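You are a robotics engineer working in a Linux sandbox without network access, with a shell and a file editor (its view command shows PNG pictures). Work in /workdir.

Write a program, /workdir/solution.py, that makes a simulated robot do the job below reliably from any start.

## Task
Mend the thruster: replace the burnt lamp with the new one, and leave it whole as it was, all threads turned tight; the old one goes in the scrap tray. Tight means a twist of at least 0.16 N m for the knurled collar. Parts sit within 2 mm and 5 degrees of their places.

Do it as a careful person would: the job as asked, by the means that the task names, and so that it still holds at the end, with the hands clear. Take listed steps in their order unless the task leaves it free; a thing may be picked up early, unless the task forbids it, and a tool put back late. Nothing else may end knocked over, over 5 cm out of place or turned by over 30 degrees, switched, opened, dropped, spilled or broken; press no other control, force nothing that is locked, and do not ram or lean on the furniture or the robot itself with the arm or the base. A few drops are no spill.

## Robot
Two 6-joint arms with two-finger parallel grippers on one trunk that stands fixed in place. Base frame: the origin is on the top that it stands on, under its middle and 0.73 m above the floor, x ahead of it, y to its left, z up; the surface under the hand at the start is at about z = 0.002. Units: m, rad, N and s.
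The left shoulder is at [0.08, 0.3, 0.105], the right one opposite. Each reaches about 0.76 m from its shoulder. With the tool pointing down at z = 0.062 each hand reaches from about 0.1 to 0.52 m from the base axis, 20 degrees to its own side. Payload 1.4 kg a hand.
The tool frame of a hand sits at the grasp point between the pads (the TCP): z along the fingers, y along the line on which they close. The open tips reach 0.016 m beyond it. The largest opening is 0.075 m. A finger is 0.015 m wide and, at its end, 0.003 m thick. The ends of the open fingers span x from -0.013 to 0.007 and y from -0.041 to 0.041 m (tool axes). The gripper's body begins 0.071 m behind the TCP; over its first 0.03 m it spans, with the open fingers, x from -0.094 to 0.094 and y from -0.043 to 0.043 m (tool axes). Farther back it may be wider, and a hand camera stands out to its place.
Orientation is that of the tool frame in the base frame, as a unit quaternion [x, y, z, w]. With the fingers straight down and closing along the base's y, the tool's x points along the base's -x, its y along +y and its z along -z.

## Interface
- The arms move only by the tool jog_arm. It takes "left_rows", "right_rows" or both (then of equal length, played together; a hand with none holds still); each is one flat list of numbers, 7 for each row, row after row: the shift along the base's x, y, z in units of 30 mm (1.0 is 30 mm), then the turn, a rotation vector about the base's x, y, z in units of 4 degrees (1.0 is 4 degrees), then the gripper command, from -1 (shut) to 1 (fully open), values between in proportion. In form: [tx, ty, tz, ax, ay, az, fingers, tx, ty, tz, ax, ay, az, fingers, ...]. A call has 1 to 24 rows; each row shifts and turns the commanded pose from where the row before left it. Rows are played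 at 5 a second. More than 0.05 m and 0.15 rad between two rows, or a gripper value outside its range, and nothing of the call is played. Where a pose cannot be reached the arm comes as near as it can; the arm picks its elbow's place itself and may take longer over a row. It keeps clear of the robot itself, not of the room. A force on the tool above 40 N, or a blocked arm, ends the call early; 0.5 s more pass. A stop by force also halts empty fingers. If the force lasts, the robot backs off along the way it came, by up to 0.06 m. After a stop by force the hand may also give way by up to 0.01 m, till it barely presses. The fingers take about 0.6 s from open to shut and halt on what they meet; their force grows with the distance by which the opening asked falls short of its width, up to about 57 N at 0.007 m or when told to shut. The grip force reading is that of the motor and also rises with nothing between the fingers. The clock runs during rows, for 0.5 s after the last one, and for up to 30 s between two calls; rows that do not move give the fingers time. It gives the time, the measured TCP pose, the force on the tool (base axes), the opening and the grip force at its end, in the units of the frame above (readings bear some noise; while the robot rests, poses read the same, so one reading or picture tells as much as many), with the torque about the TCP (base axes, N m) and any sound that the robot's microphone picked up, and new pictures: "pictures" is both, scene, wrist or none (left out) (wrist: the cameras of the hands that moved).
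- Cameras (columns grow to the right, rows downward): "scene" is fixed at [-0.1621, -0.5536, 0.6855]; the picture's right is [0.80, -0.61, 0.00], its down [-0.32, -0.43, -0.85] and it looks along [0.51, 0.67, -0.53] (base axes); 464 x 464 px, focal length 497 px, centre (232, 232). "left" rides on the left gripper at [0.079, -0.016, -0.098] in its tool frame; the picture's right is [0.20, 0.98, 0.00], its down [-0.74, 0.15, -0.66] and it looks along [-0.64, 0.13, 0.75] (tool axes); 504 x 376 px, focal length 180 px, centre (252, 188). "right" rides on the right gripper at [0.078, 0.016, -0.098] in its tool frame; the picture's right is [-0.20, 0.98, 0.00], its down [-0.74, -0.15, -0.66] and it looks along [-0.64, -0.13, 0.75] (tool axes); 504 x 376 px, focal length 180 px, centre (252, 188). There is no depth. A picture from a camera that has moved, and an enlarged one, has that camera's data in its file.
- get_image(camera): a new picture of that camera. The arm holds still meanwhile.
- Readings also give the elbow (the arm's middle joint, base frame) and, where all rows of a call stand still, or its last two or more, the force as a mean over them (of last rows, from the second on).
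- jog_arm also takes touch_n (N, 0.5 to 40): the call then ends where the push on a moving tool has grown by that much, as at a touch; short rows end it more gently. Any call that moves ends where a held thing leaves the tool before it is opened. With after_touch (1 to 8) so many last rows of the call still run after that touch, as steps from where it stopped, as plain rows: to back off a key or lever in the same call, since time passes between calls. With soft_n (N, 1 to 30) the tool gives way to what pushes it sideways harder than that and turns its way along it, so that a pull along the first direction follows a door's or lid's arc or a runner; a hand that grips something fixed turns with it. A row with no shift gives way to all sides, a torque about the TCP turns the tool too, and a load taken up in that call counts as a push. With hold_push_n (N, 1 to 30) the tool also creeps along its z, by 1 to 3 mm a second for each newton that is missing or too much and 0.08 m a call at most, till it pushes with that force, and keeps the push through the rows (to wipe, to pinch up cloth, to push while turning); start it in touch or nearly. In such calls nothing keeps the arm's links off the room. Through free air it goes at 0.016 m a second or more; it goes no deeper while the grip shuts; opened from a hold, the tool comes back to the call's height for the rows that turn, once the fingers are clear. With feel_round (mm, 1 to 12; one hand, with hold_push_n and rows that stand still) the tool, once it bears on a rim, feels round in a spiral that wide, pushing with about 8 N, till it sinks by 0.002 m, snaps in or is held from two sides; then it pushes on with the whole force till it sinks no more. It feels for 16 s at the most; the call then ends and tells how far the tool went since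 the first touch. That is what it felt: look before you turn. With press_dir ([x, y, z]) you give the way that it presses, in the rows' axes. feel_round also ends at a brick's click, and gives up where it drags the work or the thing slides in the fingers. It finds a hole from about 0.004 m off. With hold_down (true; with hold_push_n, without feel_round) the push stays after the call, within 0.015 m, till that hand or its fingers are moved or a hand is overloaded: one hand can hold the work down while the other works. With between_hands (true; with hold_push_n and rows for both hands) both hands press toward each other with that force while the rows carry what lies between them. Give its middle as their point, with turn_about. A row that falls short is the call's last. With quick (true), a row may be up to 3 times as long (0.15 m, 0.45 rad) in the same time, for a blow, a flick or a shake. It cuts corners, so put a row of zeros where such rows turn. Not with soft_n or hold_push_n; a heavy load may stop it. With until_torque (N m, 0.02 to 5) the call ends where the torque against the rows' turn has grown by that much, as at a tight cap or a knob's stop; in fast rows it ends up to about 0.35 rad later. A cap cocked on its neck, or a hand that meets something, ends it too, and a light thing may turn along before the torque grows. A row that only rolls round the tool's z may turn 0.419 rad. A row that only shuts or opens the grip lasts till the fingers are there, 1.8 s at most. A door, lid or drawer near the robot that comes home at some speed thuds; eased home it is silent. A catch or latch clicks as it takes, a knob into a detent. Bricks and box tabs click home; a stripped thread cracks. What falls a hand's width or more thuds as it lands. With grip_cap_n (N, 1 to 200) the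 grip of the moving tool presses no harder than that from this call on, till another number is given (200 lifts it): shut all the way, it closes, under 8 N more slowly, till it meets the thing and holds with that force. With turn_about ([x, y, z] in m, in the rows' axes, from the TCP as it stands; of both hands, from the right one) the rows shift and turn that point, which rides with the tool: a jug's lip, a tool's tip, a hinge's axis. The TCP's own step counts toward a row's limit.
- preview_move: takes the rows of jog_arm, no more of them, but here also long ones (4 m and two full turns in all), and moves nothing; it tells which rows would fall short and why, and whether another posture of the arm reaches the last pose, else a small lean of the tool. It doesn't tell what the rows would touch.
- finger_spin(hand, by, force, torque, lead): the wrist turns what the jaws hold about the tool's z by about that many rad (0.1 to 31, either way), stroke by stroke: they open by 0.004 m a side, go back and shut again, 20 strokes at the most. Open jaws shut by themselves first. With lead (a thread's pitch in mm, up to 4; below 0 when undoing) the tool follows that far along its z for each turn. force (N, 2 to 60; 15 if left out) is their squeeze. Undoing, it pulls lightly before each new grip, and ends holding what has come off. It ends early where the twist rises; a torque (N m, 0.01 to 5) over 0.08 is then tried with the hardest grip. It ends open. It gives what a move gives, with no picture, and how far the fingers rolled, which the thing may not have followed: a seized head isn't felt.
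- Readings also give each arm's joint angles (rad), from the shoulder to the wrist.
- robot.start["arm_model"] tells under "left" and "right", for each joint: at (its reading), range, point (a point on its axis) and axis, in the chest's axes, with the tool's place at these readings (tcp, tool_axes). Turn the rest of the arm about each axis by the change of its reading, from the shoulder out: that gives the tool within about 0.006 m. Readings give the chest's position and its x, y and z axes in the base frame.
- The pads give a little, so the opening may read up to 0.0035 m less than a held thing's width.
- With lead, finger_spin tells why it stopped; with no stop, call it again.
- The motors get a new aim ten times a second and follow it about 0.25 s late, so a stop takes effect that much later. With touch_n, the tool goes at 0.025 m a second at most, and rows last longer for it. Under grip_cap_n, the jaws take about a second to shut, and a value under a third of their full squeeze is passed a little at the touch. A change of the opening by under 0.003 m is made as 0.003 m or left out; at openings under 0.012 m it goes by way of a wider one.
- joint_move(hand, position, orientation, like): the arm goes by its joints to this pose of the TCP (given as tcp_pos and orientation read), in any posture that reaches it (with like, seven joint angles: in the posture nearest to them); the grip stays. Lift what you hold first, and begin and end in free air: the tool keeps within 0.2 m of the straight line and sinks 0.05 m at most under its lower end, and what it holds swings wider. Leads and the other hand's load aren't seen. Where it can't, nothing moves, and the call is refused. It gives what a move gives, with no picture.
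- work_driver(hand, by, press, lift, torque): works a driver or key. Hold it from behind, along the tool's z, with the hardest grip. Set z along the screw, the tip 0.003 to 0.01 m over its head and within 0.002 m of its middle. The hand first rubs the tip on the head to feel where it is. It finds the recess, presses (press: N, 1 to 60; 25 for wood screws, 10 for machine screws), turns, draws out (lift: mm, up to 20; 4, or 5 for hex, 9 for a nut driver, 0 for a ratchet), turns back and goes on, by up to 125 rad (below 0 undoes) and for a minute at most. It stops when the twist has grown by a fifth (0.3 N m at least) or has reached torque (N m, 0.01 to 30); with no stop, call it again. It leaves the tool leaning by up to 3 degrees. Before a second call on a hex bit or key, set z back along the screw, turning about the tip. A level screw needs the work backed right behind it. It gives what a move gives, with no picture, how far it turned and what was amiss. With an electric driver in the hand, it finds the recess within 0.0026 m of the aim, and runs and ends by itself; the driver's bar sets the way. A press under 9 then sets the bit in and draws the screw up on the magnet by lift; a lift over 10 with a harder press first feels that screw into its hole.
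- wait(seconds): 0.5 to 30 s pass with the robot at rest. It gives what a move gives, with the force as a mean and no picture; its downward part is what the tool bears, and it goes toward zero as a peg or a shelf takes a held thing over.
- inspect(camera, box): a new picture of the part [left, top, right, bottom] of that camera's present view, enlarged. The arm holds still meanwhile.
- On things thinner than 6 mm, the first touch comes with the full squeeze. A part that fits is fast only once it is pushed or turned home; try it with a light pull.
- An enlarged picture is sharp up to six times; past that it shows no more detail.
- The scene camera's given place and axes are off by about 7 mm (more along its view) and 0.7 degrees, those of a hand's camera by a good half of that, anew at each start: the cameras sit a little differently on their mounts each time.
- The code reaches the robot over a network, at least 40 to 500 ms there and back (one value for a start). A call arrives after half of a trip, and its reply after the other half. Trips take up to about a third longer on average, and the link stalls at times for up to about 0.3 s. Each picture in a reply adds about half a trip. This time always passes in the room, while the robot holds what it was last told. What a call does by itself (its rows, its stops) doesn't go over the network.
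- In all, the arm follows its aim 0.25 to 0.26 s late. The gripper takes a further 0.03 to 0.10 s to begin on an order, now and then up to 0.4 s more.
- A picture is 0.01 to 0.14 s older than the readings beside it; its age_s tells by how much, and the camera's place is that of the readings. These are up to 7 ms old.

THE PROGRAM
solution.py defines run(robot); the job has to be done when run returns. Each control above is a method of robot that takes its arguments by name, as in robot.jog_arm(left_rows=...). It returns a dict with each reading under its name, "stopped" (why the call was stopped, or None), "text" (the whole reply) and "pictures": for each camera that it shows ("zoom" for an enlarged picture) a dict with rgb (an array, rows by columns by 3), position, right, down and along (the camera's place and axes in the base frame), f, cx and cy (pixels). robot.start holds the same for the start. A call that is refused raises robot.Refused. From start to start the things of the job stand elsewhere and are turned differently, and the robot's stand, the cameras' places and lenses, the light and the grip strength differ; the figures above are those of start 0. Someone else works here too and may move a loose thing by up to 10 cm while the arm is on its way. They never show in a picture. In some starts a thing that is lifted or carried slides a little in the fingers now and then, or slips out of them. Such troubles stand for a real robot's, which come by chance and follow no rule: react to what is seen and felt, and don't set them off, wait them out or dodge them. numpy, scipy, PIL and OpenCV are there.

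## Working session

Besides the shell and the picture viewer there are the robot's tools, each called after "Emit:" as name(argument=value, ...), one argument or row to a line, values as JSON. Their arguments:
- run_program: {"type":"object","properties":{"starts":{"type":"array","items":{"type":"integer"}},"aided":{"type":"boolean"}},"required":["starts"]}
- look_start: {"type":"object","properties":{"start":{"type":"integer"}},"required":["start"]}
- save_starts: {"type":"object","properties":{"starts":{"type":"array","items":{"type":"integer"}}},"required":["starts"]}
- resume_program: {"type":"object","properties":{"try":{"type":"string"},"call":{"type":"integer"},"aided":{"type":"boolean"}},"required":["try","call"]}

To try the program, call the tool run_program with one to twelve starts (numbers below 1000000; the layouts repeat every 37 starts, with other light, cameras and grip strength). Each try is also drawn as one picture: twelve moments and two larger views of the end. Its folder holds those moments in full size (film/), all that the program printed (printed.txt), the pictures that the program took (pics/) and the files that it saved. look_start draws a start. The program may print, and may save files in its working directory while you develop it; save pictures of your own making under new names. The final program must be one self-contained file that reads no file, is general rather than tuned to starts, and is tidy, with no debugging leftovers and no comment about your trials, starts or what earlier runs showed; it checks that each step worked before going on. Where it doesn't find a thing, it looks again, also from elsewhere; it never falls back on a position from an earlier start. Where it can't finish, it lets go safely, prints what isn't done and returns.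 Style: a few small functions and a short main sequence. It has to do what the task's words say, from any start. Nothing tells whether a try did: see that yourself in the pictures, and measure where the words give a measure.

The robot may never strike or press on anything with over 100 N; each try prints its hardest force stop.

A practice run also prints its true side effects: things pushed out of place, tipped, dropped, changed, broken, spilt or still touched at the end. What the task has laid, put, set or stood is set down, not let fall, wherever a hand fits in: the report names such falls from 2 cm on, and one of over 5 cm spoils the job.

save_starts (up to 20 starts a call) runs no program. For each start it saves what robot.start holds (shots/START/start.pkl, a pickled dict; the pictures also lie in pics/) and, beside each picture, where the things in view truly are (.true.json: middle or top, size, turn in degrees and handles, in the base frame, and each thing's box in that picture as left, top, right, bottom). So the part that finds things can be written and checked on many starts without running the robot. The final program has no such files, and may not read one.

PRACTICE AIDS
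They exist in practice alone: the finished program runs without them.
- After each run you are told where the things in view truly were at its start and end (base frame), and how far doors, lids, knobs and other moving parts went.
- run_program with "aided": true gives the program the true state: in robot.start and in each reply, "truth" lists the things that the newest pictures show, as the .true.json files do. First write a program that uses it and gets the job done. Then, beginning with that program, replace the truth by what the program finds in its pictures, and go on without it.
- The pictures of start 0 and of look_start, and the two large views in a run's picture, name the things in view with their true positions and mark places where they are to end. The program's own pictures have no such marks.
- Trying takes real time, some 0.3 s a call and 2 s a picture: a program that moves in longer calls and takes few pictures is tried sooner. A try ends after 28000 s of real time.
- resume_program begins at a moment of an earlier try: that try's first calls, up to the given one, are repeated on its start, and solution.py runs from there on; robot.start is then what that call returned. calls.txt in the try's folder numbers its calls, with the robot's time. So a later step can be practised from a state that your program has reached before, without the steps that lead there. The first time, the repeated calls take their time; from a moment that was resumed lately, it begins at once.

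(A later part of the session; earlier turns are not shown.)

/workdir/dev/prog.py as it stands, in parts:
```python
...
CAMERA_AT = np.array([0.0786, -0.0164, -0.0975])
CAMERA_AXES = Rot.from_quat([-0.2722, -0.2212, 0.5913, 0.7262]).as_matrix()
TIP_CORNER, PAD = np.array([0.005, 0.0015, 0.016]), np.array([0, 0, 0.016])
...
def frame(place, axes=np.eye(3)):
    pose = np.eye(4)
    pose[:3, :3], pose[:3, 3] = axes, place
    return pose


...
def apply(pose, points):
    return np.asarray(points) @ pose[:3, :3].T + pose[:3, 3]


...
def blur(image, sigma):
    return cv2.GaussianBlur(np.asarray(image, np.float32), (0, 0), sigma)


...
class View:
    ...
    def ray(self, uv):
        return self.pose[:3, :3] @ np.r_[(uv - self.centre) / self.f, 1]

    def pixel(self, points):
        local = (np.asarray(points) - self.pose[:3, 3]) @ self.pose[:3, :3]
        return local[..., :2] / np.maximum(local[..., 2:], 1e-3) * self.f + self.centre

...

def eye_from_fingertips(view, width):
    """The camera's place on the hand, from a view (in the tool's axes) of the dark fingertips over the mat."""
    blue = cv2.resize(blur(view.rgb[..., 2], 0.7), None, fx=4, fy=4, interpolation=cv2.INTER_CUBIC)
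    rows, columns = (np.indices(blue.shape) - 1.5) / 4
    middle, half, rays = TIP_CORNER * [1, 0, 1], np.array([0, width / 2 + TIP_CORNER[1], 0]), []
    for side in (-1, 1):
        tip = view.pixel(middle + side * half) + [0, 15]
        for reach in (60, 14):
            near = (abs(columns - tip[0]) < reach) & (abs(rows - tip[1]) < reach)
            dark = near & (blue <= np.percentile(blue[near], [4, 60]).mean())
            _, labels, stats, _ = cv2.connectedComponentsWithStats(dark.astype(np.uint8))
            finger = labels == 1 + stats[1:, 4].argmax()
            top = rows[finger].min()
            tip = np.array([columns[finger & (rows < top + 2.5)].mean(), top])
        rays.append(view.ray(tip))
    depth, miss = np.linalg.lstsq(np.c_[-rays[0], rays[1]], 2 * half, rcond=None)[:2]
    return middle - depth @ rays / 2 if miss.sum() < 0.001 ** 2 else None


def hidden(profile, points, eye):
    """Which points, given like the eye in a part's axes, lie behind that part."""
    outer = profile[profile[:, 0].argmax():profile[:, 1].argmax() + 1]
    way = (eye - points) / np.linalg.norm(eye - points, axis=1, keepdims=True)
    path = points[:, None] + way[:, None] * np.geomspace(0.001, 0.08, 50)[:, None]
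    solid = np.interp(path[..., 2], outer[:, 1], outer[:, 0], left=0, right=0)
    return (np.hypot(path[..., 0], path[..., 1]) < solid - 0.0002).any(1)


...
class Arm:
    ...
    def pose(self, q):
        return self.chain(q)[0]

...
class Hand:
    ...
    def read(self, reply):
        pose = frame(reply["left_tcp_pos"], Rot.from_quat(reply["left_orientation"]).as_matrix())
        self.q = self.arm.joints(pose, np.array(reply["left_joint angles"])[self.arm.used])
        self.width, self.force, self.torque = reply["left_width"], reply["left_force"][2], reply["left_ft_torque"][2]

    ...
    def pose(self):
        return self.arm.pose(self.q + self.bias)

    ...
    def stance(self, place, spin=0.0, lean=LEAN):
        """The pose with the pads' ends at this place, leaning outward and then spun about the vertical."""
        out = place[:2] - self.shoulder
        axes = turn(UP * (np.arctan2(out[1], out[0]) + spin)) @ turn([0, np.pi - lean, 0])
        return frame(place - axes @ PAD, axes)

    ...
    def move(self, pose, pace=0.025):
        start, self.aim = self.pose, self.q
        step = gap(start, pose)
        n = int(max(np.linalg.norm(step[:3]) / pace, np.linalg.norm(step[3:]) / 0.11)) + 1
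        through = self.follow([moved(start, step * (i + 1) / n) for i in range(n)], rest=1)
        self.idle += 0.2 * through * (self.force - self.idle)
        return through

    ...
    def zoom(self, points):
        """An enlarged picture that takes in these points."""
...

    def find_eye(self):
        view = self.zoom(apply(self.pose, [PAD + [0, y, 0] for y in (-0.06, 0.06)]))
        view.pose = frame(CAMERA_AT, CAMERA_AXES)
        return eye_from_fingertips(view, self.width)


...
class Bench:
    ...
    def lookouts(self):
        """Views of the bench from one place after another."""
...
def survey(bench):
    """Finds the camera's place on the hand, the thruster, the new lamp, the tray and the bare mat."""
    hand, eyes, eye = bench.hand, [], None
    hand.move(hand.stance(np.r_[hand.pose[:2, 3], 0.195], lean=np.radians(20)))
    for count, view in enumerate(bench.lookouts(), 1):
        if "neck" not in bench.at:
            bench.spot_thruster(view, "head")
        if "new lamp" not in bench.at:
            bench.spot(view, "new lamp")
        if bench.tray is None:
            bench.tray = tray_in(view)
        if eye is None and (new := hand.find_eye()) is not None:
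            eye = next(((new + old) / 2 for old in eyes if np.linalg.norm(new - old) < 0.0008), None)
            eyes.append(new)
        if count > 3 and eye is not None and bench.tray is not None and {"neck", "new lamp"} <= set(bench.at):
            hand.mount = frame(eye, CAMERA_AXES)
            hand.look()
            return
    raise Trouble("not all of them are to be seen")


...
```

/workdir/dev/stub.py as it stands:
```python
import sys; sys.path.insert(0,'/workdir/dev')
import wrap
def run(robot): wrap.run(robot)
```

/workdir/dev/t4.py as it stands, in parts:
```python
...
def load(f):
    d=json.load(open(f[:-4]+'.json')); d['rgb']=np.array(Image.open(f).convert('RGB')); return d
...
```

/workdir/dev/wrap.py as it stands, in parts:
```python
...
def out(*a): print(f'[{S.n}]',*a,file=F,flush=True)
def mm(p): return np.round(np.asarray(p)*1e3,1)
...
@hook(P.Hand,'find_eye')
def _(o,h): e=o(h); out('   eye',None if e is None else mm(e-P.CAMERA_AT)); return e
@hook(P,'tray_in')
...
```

```bash
cd /workdir && python3 - <<'EOF'
s=open('dev/prog.py').read()
def rep(a,b):
    global s
    assert s.count(a)==1,(a,s.count(a)); s=s.replace(a,b)
rep(s[s.index('def eye_from_fingertips'):s.index('def hidden(')],'''def fingertip(view, point):
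    """The line of sight to the dark fingertip near this point; nan where it merges with what lies behind it."""
    blue = cv2.resize(blur(view.rgb[..., 2], 0.7), None, fx=4, fy=4, interpolation=cv2.INTER_CUBIC)
    rows, columns = (np.indices(blue.shape) - 1.5) / 4
    tip = view.pixel(point) + [0, 15]
    for reach in (60, 14):
        near = (abs(columns - tip[0]) < reach) & (abs(rows - tip[1]) < reach)
        dark = near & (blue <= np.percentile(blue[near], [4, 60]).mean())
        _, labels, stats, _ = cv2.connectedComponentsWithStats(dark.astype(np.uint8))
        finger = labels == 1 + stats[1:, 4].argmax()
        top = rows[finger].min()
        tip = np.array([columns[finger & (rows < top + 2.5)].mean(), top])
    return view.ray(tip) if top > rows[near].min() + 3 else np.full(3, np.nan)


def eye_from(sightings, tips):
    """The camera's place on the hand, once each fingertip has been sighted alike against two backgrounds."""
    rays = []
    for seen in np.swapaxes(sightings, 0, 1):
        alike = max(np.linalg.norm(seen[:, None] - seen, axis=-1) < 0.002, key=np.sum)
        if alike.sum() < 2:
            return None
        rays.append(seen[alike].mean(0))
    depth, miss = np.linalg.lstsq(np.c_[-rays[0], rays[1]], tips[1] - tips[0], rcond=None)[:2]
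    return tips.mean(0) - depth @ rays / 2 if miss.sum() < 0.001 ** 2 else None


''')
rep('''    def find_eye(self):
        view = self.zoom(apply(self.pose, [PAD + [0, y, 0] for y in (-0.06, 0.06)]))
        view.pose = frame(CAMERA_AT, CAMERA_AXES)
        return eye_from_fingertips(view, self.width)
''','''    def find_eye(self, sightings):
        """Adds a sighting of the fingertips to the earlier ones. Returns the camera's place, if they tell it."""
        view = self.zoom(apply(self.pose, [PAD + [0, y, 0] for y in (-0.06, 0.06)]))
        view.pose = frame(CAMERA_AT, CAMERA_AXES)
        tips = (TIP_CORNER + [0, self.width / 2, 0]) * [[1, -1, 1], [1, 1, 1]]
        sightings.append([fingertip(view, tip) for tip in tips])
        return eye_from(sightings, tips)
''')
rep('hand, eyes, eye = bench.hand, [], None','hand, sightings, eye = bench.hand, [], None')
rep('''        if eye is None and (new := hand.find_eye()) is not None:
            eye = next(((new + old) / 2 for old in eyes if np.linalg.norm(new - old) < 0.0008), None)
            eyes.append(new)
''','''        eye = hand.find_eye(sightings)
''')
open('dev/prog.py','w').write(s)
w=open('dev/wrap.py').read()
w=w.replace('''def _(o,h): e=o(h); out('   eye',None if e is None else mm(e-P.CAMERA_AT)); return e''','''def _(o,h,s): e=o(h,s); out('   eye',None if e is None else mm(e-P.CAMERA_AT)); return e''')
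open('dev/wrap.py','w').write(w)
EOF
cat > solution.py <<'EOF'
import sys,pickle; sys.path.insert(0,'/workdir/dev')
import wrap, prog as P, numpy as np
def run(robot):
    V=[]; o=P.fingertip
    def ft(view,point): V.append((view,point)); return o(view,point)
    P.fingertip=ft
    def look(b):
        h=b.hand; s=[]; h.move(h.stance(np.r_[h.pose[:2,3],0.195],lean=np.radians(20)))
        for v in b.lookouts(): h.find_eye(s)
    steps=P.STEPS; P.STEPS=[('look',look)]
    wrap.run(robot); P.STEPS=steps; P.fingertip=o
    pickle.dump(V,open('tips.pkl','wb'))
EOF
```

```text
(no output)
```

Emit:
run_program(
  starts=[226,231,61,58,27,35],
  aided=true,
)

```text
start 226: the program ran to its end; ended at 68 s after 56 calls; force stops 0; side effects: none; picture: runs/050_start226/film.png
truly, at the start (base frame, m): thruster body middle [0.34, 0.082, 0.058], turned -104.0 degrees; lamp middle [0.3, -0.017, 0.012], turned 155.0 degrees; thruster dome middle [0.34, 0.082, 0.132], turned -104.0 degrees; knurled collar middle [0.34, 0.082, 0.114], turned -104.0 degrees; scrap top [0.3, 0.283, 0.006], turned -90.0 degrees; landing leg middle [0.441, -0.263, 0.044], turned 180.0 degrees; landing leg middle [0.441, -0.219, 0.044], turned -180.0 degrees; white fuel tank middle [0.34, -0.262, 0.024], turned -90.0 degrees; scrap tray middle [0.3, 0.283, 0.013], turned -90.0 degrees; landing leg middle [0.441, -0.175, 0.044], turned -180.0 degrees; orange fuel tank middle [0.34, -0.202, 0.024], turned -90.0 degrees; moon base middle [0.37, -0.412, 0.037], turned -90.0 degrees; landing leg middle [0.441, -0.131, 0.044], turned -180.0 degrees; white fuel tank middle [0.28, -0.137, 0.024], turned -90.0 degrees; leaflet middle [0.644, 0.183, 0.133], turned -90.0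 degrees; leaflet middle [0.644, -0.442, 0.133], turned -90.0 degrees
truly, at the end (base frame, m): thruster body middle [0.34, 0.082, 0.058], turned -104.0 degrees; lamp middle [0.3, -0.017, 0.012], turned 155.0 degrees; thruster dome middle [0.34, 0.082, 0.132], turned -104.0 degrees; knurled collar middle [0.34, 0.082, 0.114], turned -104.0 degrees; scrap top [0.3, 0.283, 0.006], turned -90.0 degrees; landing leg middle [0.441, -0.263, 0.044], turned 180.0 degrees; landing leg middle [0.441, -0.219, 0.044], turned -180.0 degrees; white fuel tank middle [0.34, -0.262, 0.024], turned -90.0 degrees; landing leg middle [0.441, -0.175, 0.044], turned -180.0 degrees; orange fuel tank middle [0.34, -0.202, 0.024], turned -90.0 degrees; moon base middle [0.37, -0.412, 0.037], turned -90.0 degrees; landing leg middle [0.441, -0.131, 0.044], turned -180.0 degrees; white fuel tank middle [0.28, -0.137, 0.024], turned -90.0 degrees; scrap tray middle [0.3, 0.283, 0.013], turned -90.0 degrees; leaflet middle [0.644, -0.442, 0.133], turned -90.0 degrees; engine bell middle [0.27, -0.567, 0.017], turned -90.0 degrees

start 231: the program ran to its end; ended at 61 s after 57 calls; force stops 0; side effects: none; picture: runs/050_start231/film.png
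truly, at the start (base frame, m): thruster body middle [0.244, 0.156, 0.058], turned -97.0 degrees; lamp middle [0.214, 0.022, 0.012], turned 139.0 degrees; thruster dome middle [0.244, 0.156, 0.132], turned -97.0 degrees; knurled collar middle [0.244, 0.156, 0.114], turned -97.0 degrees; scrap top [0.364, 0.203, 0.006], turned 70.0 degrees; landing leg middle [0.391, -0.263, 0.044], turned 180.0 degrees; landing leg middle [0.391, -0.219, 0.044], turned -180.0 degrees; landing leg middle [0.391, -0.175, 0.044], turned -180.0 degrees; scrap tray middle [0.364, 0.203, 0.013], turned 70.0 degrees; white fuel tank middle [0.29, -0.262, 0.024], turned -90.0 degrees; moon base middle [0.32, -0.412, 0.037], turned -90.0 degrees; landing leg middle [0.391, -0.131, 0.044], turned -180.0 degrees; leaflet middle [0.588, 0.188, 0.133], turned -89.0 degrees; leaflet middle [0.594, -0.442, 0.133], turned -90.0 degrees; white fuel tank middle [0.23, -0.137, 0.024], turned -90.0 degrees
truly, at the end (base frame, m): thruster body middle [0.244, 0.156, 0.058], turned -97.0 degrees; lamp middle [0.214, 0.022, 0.012], turned 139.0 degrees; thruster dome middle [0.244, 0.156, 0.132], turned -97.0 degrees; knurled collar middle [0.244, 0.156, 0.114], turned -97.0 degrees; scrap top [0.364, 0.203, 0.006], turned 70.0 degrees; landing leg middle [0.391, -0.263, 0.044], turned 180.0 degrees; landing leg middle [0.391, -0.219, 0.044], turned -180.0 degrees; landing leg middle [0.391, -0.175, 0.044], turned -180.0 degrees; white fuel tank middle [0.29, -0.262, 0.024], turned -90.0 degrees; moon base middle [0.32, -0.412, 0.037], turned -90.0 degrees; landing leg middle [0.391, -0.131, 0.044], turned -180.0 degrees; leaflet middle [0.594, -0.442, 0.133], turned -90.0 degrees; white fuel tank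 middle [0.23, -0.137, 0.024], turned -90.0 degrees; scrap tray middle [0.364, 0.203, 0.013], turned 70.0 degrees; leaflet middle [0.588, 0.188, 0.133], turned -89.0 degrees

start 61: the program ran to its end; ended at 77 s after 56 calls; force stops 0; side effects: none; picture: runs/050_start61/film.png
truly, at the start (base frame, m): thruster body middle [0.314, 0.198, 0.058], turned -105.0 degrees; lamp middle [0.404, 0.184, 0.012], turned 155.0 degrees; thruster dome middle [0.314, 0.198, 0.132], turned -105.0 degrees; knurled collar middle [0.314, 0.198, 0.114], turned -105.0 degrees; scrap top [0.3, 0.383, 0.006], turned -90.0 degrees; moon base middle [0.37, -0.312, 0.037], turned -90.0 degrees; landing leg middle [0.441, -0.163, 0.044], turned 180.0 degrees; scrap tray middle [0.3, 0.383, 0.013], turned -90.0 degrees; white fuel tank middle [0.34, -0.162, 0.024], turned -90.0 degrees; landing leg middle [0.441, -0.119, 0.044], turned -180.0 degrees; orange fuel tank middle [0.27, -0.162, 0.024], turned -90.0 degrees; orange fuel tank middle [0.34, -0.102, 0.024], turned -90.0 degrees; landing leg middle [0.441, -0.075, 0.044], turned -180.0 degrees; leaflet middle [0.639, 0.298, 0.133], turned -90.0 degrees; engine bell middle [0.27, -0.467, 0.017], turned -90.0 degrees; leaflet middle [0.644, -0.342, 0.133], turned -90.0 degrees
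truly, at the end (base frame, m): thruster body middle [0.314, 0.198, 0.058], turned -105.0 degrees; lamp middle [0.404, 0.184, 0.012], turned 155.0 degrees; thruster dome middle [0.314, 0.198, 0.132], turned -105.0 degrees; knurled collar middle [0.314, 0.198, 0.114], turned -105.0 degrees; scrap top [0.3, 0.383, 0.006], turned -90.0 degrees; moon base middle [0.37, -0.312, 0.037], turned -90.0 degrees; landing leg middle [0.441, -0.163, 0.044], turned 180.0 degrees; white fuel tank middle [0.34, -0.162, 0.024], turned -90.0 degrees; landing leg middle [0.441, -0.119, 0.044], turned -180.0 degrees; orange fuel tank middle [0.27, -0.162, 0.024], turned -90.0 degrees; orange fuel tank middle [0.34, -0.102, 0.024], turned -90.0 degrees; landing leg middle [0.441, -0.075, 0.044], turned -180.0 degrees; engine bell middle [0.27, -0.467, 0.017], turned -90.0 degrees; leaflet middle [0.644, -0.342, 0.133], turned -90.0 degrees; landing leg middle [0.441, -0.031, 0.044], turned -180.0 degrees; scrap tray middle [0.3, 0.383, 0.013], turned -90.0 degrees

start 58: the program ran to its end; ended at 71 s after 56 calls; force stops 0; side effects: none; picture: runs/050_start58/film.png
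truly, at the start (base frame, m): thruster body middle [0.428, 0.157, 0.058], turned -68.0 degrees; lamp middle [0.272, 0.104, 0.012], turned -130.0 degrees; thruster dome middle [0.428, 0.157, 0.132], turned -68.0 degrees; knurled collar middle [0.428, 0.157, 0.114], turned -68.0 degrees; scrap top [0.3, 0.283, 0.006], turned -90.0 degrees; landing leg middle [0.441, -0.263, 0.044], turned 180.0 degrees; landing leg middle [0.441, -0.219, 0.044], turned -180.0 degrees; white fuel tank middle [0.34, -0.262, 0.024], turned -90.0 degrees; scrap tray middle [0.3, 0.283, 0.013], turned -90.0 degrees; landing leg middle [0.441, -0.175, 0.044], turned -180.0 degrees; orange fuel tank middle [0.34, -0.202, 0.024], turned -90.0 degrees; moon base middle [0.37, -0.412, 0.037], turned -90.0 degrees; orange fuel tank middle [0.27, -0.262, 0.024], turned -90.0 degrees; landing leg middle [0.441, -0.131, 0.044], turned -180.0 degrees; leaflet middle [0.644, 0.183, 0.133], turned -90.0 degrees; leaflet middle [0.644, -0.442, 0.133], turned -90.0 degrees
truly, at the end (base frame, m): thruster body middle [0.428, 0.157, 0.058], turned -68.0 degrees; lamp middle [0.272, 0.104, 0.012], turned -130.0 degrees; thruster dome middle [0.428, 0.157, 0.132], turned -68.0 degrees; knurled collar middle [0.428, 0.157, 0.114], turned -68.0 degrees; scrap top [0.3, 0.283, 0.006], turned -90.0 degrees; landing leg middle [0.441, -0.263, 0.044], turned 180.0 degrees; landing leg middle [0.441, -0.219, 0.044], turned -180.0 degrees; white fuel tank middle [0.34, -0.262, 0.024], turned -90.0 degrees; landing leg middle [0.441, -0.175, 0.044], turned -180.0 degrees; orange fuel tank middle [0.34, -0.202, 0.024], turned -90.0 degrees; moon base middle [0.37, -0.412, 0.037], turned -90.0 degrees; orange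 fuel tank middle [0.27, -0.262, 0.024], turned -90.0 degrees; landing leg middle [0.441, -0.131, 0.044], turned -180.0 degrees; scrap tray middle [0.3, 0.283, 0.013], turned -90.0 degrees; leaflet middle [0.644, -0.442, 0.133], turned -90.0 degrees; engine bell middle [0.27, -0.567, 0.017], turned -90.0 degrees

start 27: the program ran to its end; ended at 64 s after 56 calls; force stops 0; side effects: none; picture: runs/050_start27/film.png
truly, at the start (base frame, m): thruster body middle [0.37, 0.119, 0.058], turned -89.0 degrees; lamp middle [0.479, 0.06, 0.012], turned 161.0 degrees; thruster dome middle [0.37, 0.119, 0.132], turned -89.0 degrees; knurled collar middle [0.37, 0.119, 0.114], turned -89.0 degrees; scrap top [0.3, 0.283, 0.006], turned -90.0 degrees; landing leg middle [0.441, -0.263, 0.044], turned 180.0 degrees; landing leg middle [0.441, -0.219, 0.044], turned -180.0 degrees; white fuel tank middle [0.34, -0.262, 0.024], turned -90.0 degrees; scrap tray middle [0.3, 0.283, 0.013], turned -90.0 degrees; landing leg middle [0.441, -0.175, 0.044], turned -180.0 degrees; orange fuel tank middle [0.34, -0.202, 0.024], turned -90.0 degrees; moon base middle [0.37, -0.412, 0.037], turned -90.0 degrees; orange fuel tank middle [0.27, -0.262, 0.024], turned -90.0 degrees; landing leg middle [0.441, -0.131, 0.044], turned -180.0 degrees; white fuel tank middle [0.28, -0.137, 0.024], turned -90.0 degrees; leaflet middle [0.646, 0.211, 0.133], turned -90.0 degrees
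truly, at the end (base frame, m): thruster body middle [0.37, 0.119, 0.058], turned -89.0 degrees; lamp middle [0.479, 0.06, 0.012], turned 161.0 degrees; thruster dome middle [0.37, 0.119, 0.132], turned -89.0 degrees; knurled collar middle [0.37, 0.119, 0.114], turned -89.0 degrees; scrap top [0.3, 0.283, 0.006], turned -90.0 degrees; landing leg middle [0.441, -0.263, 0.044], turned 180.0 degrees; landing leg middle [0.441, -0.219, 0.044], turned -180.0 degrees; white fuel tank middle [0.34, -0.262, 0.024], turned -90.0 degrees; landing leg middle [0.441, -0.175, 0.044], turned -180.0 degrees; orange fuel tank middle [0.34, -0.202, 0.024], turned -90.0 degrees; moon base middle [0.37, -0.412, 0.037], turned -90.0 degrees; orange fuel tank middle [0.27, -0.262, 0.024], turned -90.0 degrees; landing leg middle [0.441, -0.131, 0.044], turned -180.0 degrees; white fuel tank middle [0.28, -0.137, 0.024], turned -90.0 degrees; scrap tray middle [0.3, 0.283, 0.013], turned -90.0 degrees; leaflet middle [0.644, -0.442, 0.133], turned -90.0 degrees

start 35: the program ran to its end; ended at 60 s after 56 calls; force stops 0; side effects: none; picture: runs/050_start35/film.png
truly, at the start (base frame, m): thruster body middle [0.374, 0.09, 0.058], turned -74.0 degrees; lamp middle [0.396, -0.028, 0.012], turned 42.0 degrees; thruster dome middle [0.374, 0.09, 0.132], turned -74.0 degrees; knurled collar middle [0.374, 0.09, 0.114], turned -74.0 degrees; scrap top [0.3, 0.283, 0.006], turned -90.0 degrees; landing leg middle [0.441, -0.263, 0.044], turned 180.0 degrees; landing leg middle [0.441, -0.219, 0.044], turned -180.0 degrees; white fuel tank middle [0.34, -0.262, 0.024], turned -90.0 degrees; scrap tray middle [0.3, 0.283, 0.013], turned -90.0 degrees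; landing leg middle [0.441, -0.175, 0.044], turned -180.0 degrees; orange fuel tank middle [0.34, -0.202, 0.024], turned -90.0 degrees; moon base middle [0.37, -0.412, 0.037], turned -90.0 degrees; orange fuel tank middle [0.27, -0.262, 0.024], turned -90.0 degrees; landing leg middle [0.441, -0.131, 0.044], turned -180.0 degrees; white fuel tank middle [0.28, -0.137, 0.024], turned -90.0 degrees; leaflet middle [0.644, 0.183, 0.133], turned -90.0 degrees
truly, at the end (base frame, m): thruster body middle [0.374, 0.09, 0.058], turned -74.0 degrees; lamp middle [0.396, -0.028, 0.012], turned 42.0 degrees; thruster dome middle [0.374, 0.09, 0.132], turned -74.0 degrees; knurled collar middle [0.374, 0.09, 0.114], turned -74.0 degrees; scrap top [0.3, 0.283, 0.006], turned -90.0 degrees; landing leg middle [0.441, -0.263, 0.044], turned 180.0 degrees; landing leg middle [0.441, -0.219, 0.044], turned -180.0 degrees; white fuel tank middle [0.34, -0.262, 0.024], turned -90.0 degrees; landing leg middle [0.441, -0.175, 0.044], turned -180.0 degrees; orange fuel tank middle [0.34, -0.202, 0.024], turned -90.0 degrees; moon base middle [0.37, -0.412, 0.037], turned -90.0 degrees; orange fuel tank middle [0.27, -0.262, 0.024], turned -90.0 degrees; landing leg middle [0.441, -0.131, 0.044], turned -180.0 degrees; white fuel tank middle [0.28, -0.137, 0.024], turned -90.0 degrees; scrap tray middle [0.3, 0.283, 0.013], turned -90.0 degrees; leaflet middle [0.644, -0.442, 0.133], turned -90.0 degrees
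```

```bash
cd /workdir && cat > dev/tips.py <<'EOF'
import sys,glob,pickle,numpy as np; sys.path.insert(0,'/workdir/dev')
import prog as P
np.set_printoptions(precision=1,suppress=True,linewidth=220)
for d in sorted(glob.glob('/workdir/runs/050*')):
    V=pickle.load(open(d+'/tips.pkl','rb')); rays=np.array([P.fingertip(v,p) for v,p in V]).reshape(-1,2,3); tips=np.array([V[0][1],V[1][1]]); v=V[0][0]
    print(d[-9:])
    for k in (0,1):
        uv=v.pixel(v.pose[:3,3]+rays[:,k]); med=np.nanmedian(uv,0); print('  ',(med-v.pixel(tips[k])).round(0),*['--' if np.isnan(u[0]) else '%.1f,%.1f'%tuple(u-med) for u in uv])
    E=[P.eye_from(rays[:n],tips) for n in range(2,len(rays)+1)]; out=[]; last=None
    for n,e in enumerate(E,2):
        s=None if e is None else str(((e-P.CAMERA_AT)*1e3).round(1))
        if s!=last: out.append(f'{n}:{s}')
        last=s
    print('  ',*out)
EOF
python3 dev/tips.py 2>&1 | grep -v Warn
```

```text
_start226
   [8. 0.] 0.0,0.0 -34.3,-48.5 -45.5,-1.8 -- -72.1,-12.3 0.2,0.0 0.3,0.0 2.2,-9.5 -- -2.1,-0.5 -0.1,0.0 0.1,0.0 0.1,0.0
   [5. 5.] 0.0,-0.2 -0.0,-0.0 -0.3,0.0 0.0,0.0 -- 64.7,-7.2 0.2,0.0 -0.1,0.0 -0.1,-0.0 64.0,-18.5 -0.1,0.0 0.1,-0.2 -0.2,0.0
  
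_start231
   [-22.  -7.] -47.6,-41.5 -1.2,-41.5 -49.4,-20.5 0.0,0.0 0.0,0.0 20.1,-44.7 -0.9,0.2 -0.1,0.0 0.0,0.3 0.1,0.0 0.1,0.0 -0.0,0.0 0.2,0.0
   [-15.  -5.] 0.2,-0.5 0.2,0.0 -0.0,0.0 -0.8,0.0 -- 0.1,0.0 -- -0.1,0.2 -0.1,0.0 -0.1,0.5 0.0,0.0 0.6,-0.5 --
   5:[-1.3  4.5  0.8] 7:[-1.4  4.5  0.9] 8:[-1.3  4.5  0.9]
0_start27
   [ 4. -3.] -0.0,0.0 57.2,-17.7 -34.3,-5.5 48.1,-23.0 -70.1,-8.0 0.1,0.0 0.0,0.5 -0.1,0.2 -- 0.1,0.0 -0.1,0.0 -0.0,0.0 0.2,0.0
   [ 5. -1.] -0.1,-0.2 -0.0,0.0 -0.2,0.0 56.2,-19.5 -65.7,-2.5 0.2,-0.2 0.4,0.2 0.0,0.0 0.0,-0.0 -- -0.2,0.0 -1.4,0.0 12.4,-46.8
   6:[-0.8 -0.9 -0. ] 7:[-0.8 -0.9  0. ] 13:[-0.8 -0.9 -0. ]
0_start35
   [13.  4.] 0.0,0.0 6.1,-6.8 -41.3,-6.3 -24.2,-15.8 -78.4,-12.0 0.2,0.0 0.3,0.0 4.3,-13.2 -- -0.1,0.0 -0.0,0.0 -0.0,0.0 0.1,0.0
   [-5.  1.] -0.3,-0.0 -0.0,0.0 0.0,0.2 0.0,1.0 -- -0.1,0.0 0.0,0.0 -0.1,-0.0 -0.2,0.0 -- 7.9,-41.7 0.2,-0.3 10.1,-51.0
   6:[ 4.4 -1.8 -6. ]
0_start58
   [5. 5.] -21.9,-20.5 0.1,0.0 -24.7,-7.8 0.0,0.3 -70.2,-5.7 -- 0.2,0.0 -0.2,-0.2 -- 0.0,0.0 0.0,0.0 -34.0,-45.2 0.4,0.0
   [0. 4.] 0.0,-0.5 0.1,0.0 -0.2,0.0 59.2,-14.0 0.3,0.5 0.1,0.0 0.2,0.0 -0.2,0.0 -0.2,0.0 -0.7,-5.5 -0.2,0.0 -0.2,-0.2 12.8,-44.2
   4:[ 1.7 -1.  -0.9] 5:[ 1.7 -1.  -0.8] 13:[ 1.7 -1.  -0.9]
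0_start61
   [-4.  4.] -57.2,-56.7 -- 0.2,0.3 -- -60.3,-14.5 0.2,0.0 0.1,0.2 -4.0,-24.7 35.8,-34.0 -57.7,-3.2 -0.0,0.3 0.0,0.3 0.3,0.2
   [8. 6.] -0.0,0.2 0.0,0.0 -- 0.5,0.0 -72.7,-14.0 -0.1,0.0 0.3,0.0 25.6,-26.8 -43.6,-51.0 -0.5,0.0 2.7,-0.2 -- --
   6:[-1.9 -0.2  4.9] 7:[-2.  -0.2  4.9] 10:[-1.9 -0.2  4.8] 11:[-1.9 -0.2  4.9]
```

```bash
cd /workdir && sed -i 's/if miss.sum() < 0.001 \*\* 2 else None/if miss.sum() < 0.003 ** 2 else None/' dev/prog.py && python3 dev/tips.py 2>&1 | grep -A3 "start226" | tail -1; cp dev/stub.py solution.py; cp dev/prog.py dev/prog_051.py; awk '/STEP 7/,/STEP 8/' runs/049_start233/trace.txt | grep -v "steer\|settle" | cut -c1-150 | head -16
```

```text
   6:[ 0.4 -1.7  0. ] 7:[ 0.4 -1.7  0.1] 8:[ 0.4 -1.7  0. ] 11:[ 0.4 -1.7  0.1]
[412] STEP 7 put the dome back real 522s thruster body[0.303, 0.109, 0.058]y-69t0
[412]    spin 0 at [410.2 260.3   2. ] ease 25.0
[418]    look True [ 0.3 -5.1  1.3] [-0.7 -0.  -0.2] bias [ 0.1  0.5 -0.7  1.4 -0.4  0.7]
[419]    fit dome [409.9 260.3   2.3] d[-0.3 -0.   0.3] tilt0@137 sc0.90 
[422]    fit dome [410.  260.3   2.1] d[ 0.1  0.  -0.2] tilt0@3 sc0.89 
[425]    fit dome [410.  260.3   2.2] d[-0.   0.1  0.1] tilt0@58 sc0.84 
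[430]   shut_on dome w0.0347 T-0.02 thruster dome[0.409, 0.264, 0.02]y-43t0
[441]    fit dome [409.7 259.4  38.7] d[-0.5 -0.6  0.5] tilt0@19 sc0.72 hold[ 0.4  0.4 21.7][-14.7   0. ]
[446]    fit dome [307.3 111.3 140.3] d[ 0.2 -0.  -0.1] tilt1@-129 sc0.69 hold[ 0.2  0.5 21.9][-14.3   0. ]
[446]    spin 0 at [410. 260.   2.] ease 25.0
[450]    look True [ 0.2 -5.6  1.7] [-0.7 -0.  -0.3] bias [-0.1  0.5 -0.6  1.1 -0.6  0.6]
[450]    spin 0 at [410. 260.   2.] ease 25.0
[450]    set_down [410. 260.   2.] 0 None
[453]    fit dome [410.4 257.9  25.2] d[-0.9 -0.8 -1.3] tilt1@154 sc0.68 hold[ 0.8  0.4 21.6][-13.7   0.3]
[462]   let_go dome w0.0476 T0.03 thruster dome[0.409, 0.264, 0.02]y-47t0
[465]    fit dome [409.6 261.    2. ] d[-0.4  1.   0. ]  sc0.86 
```

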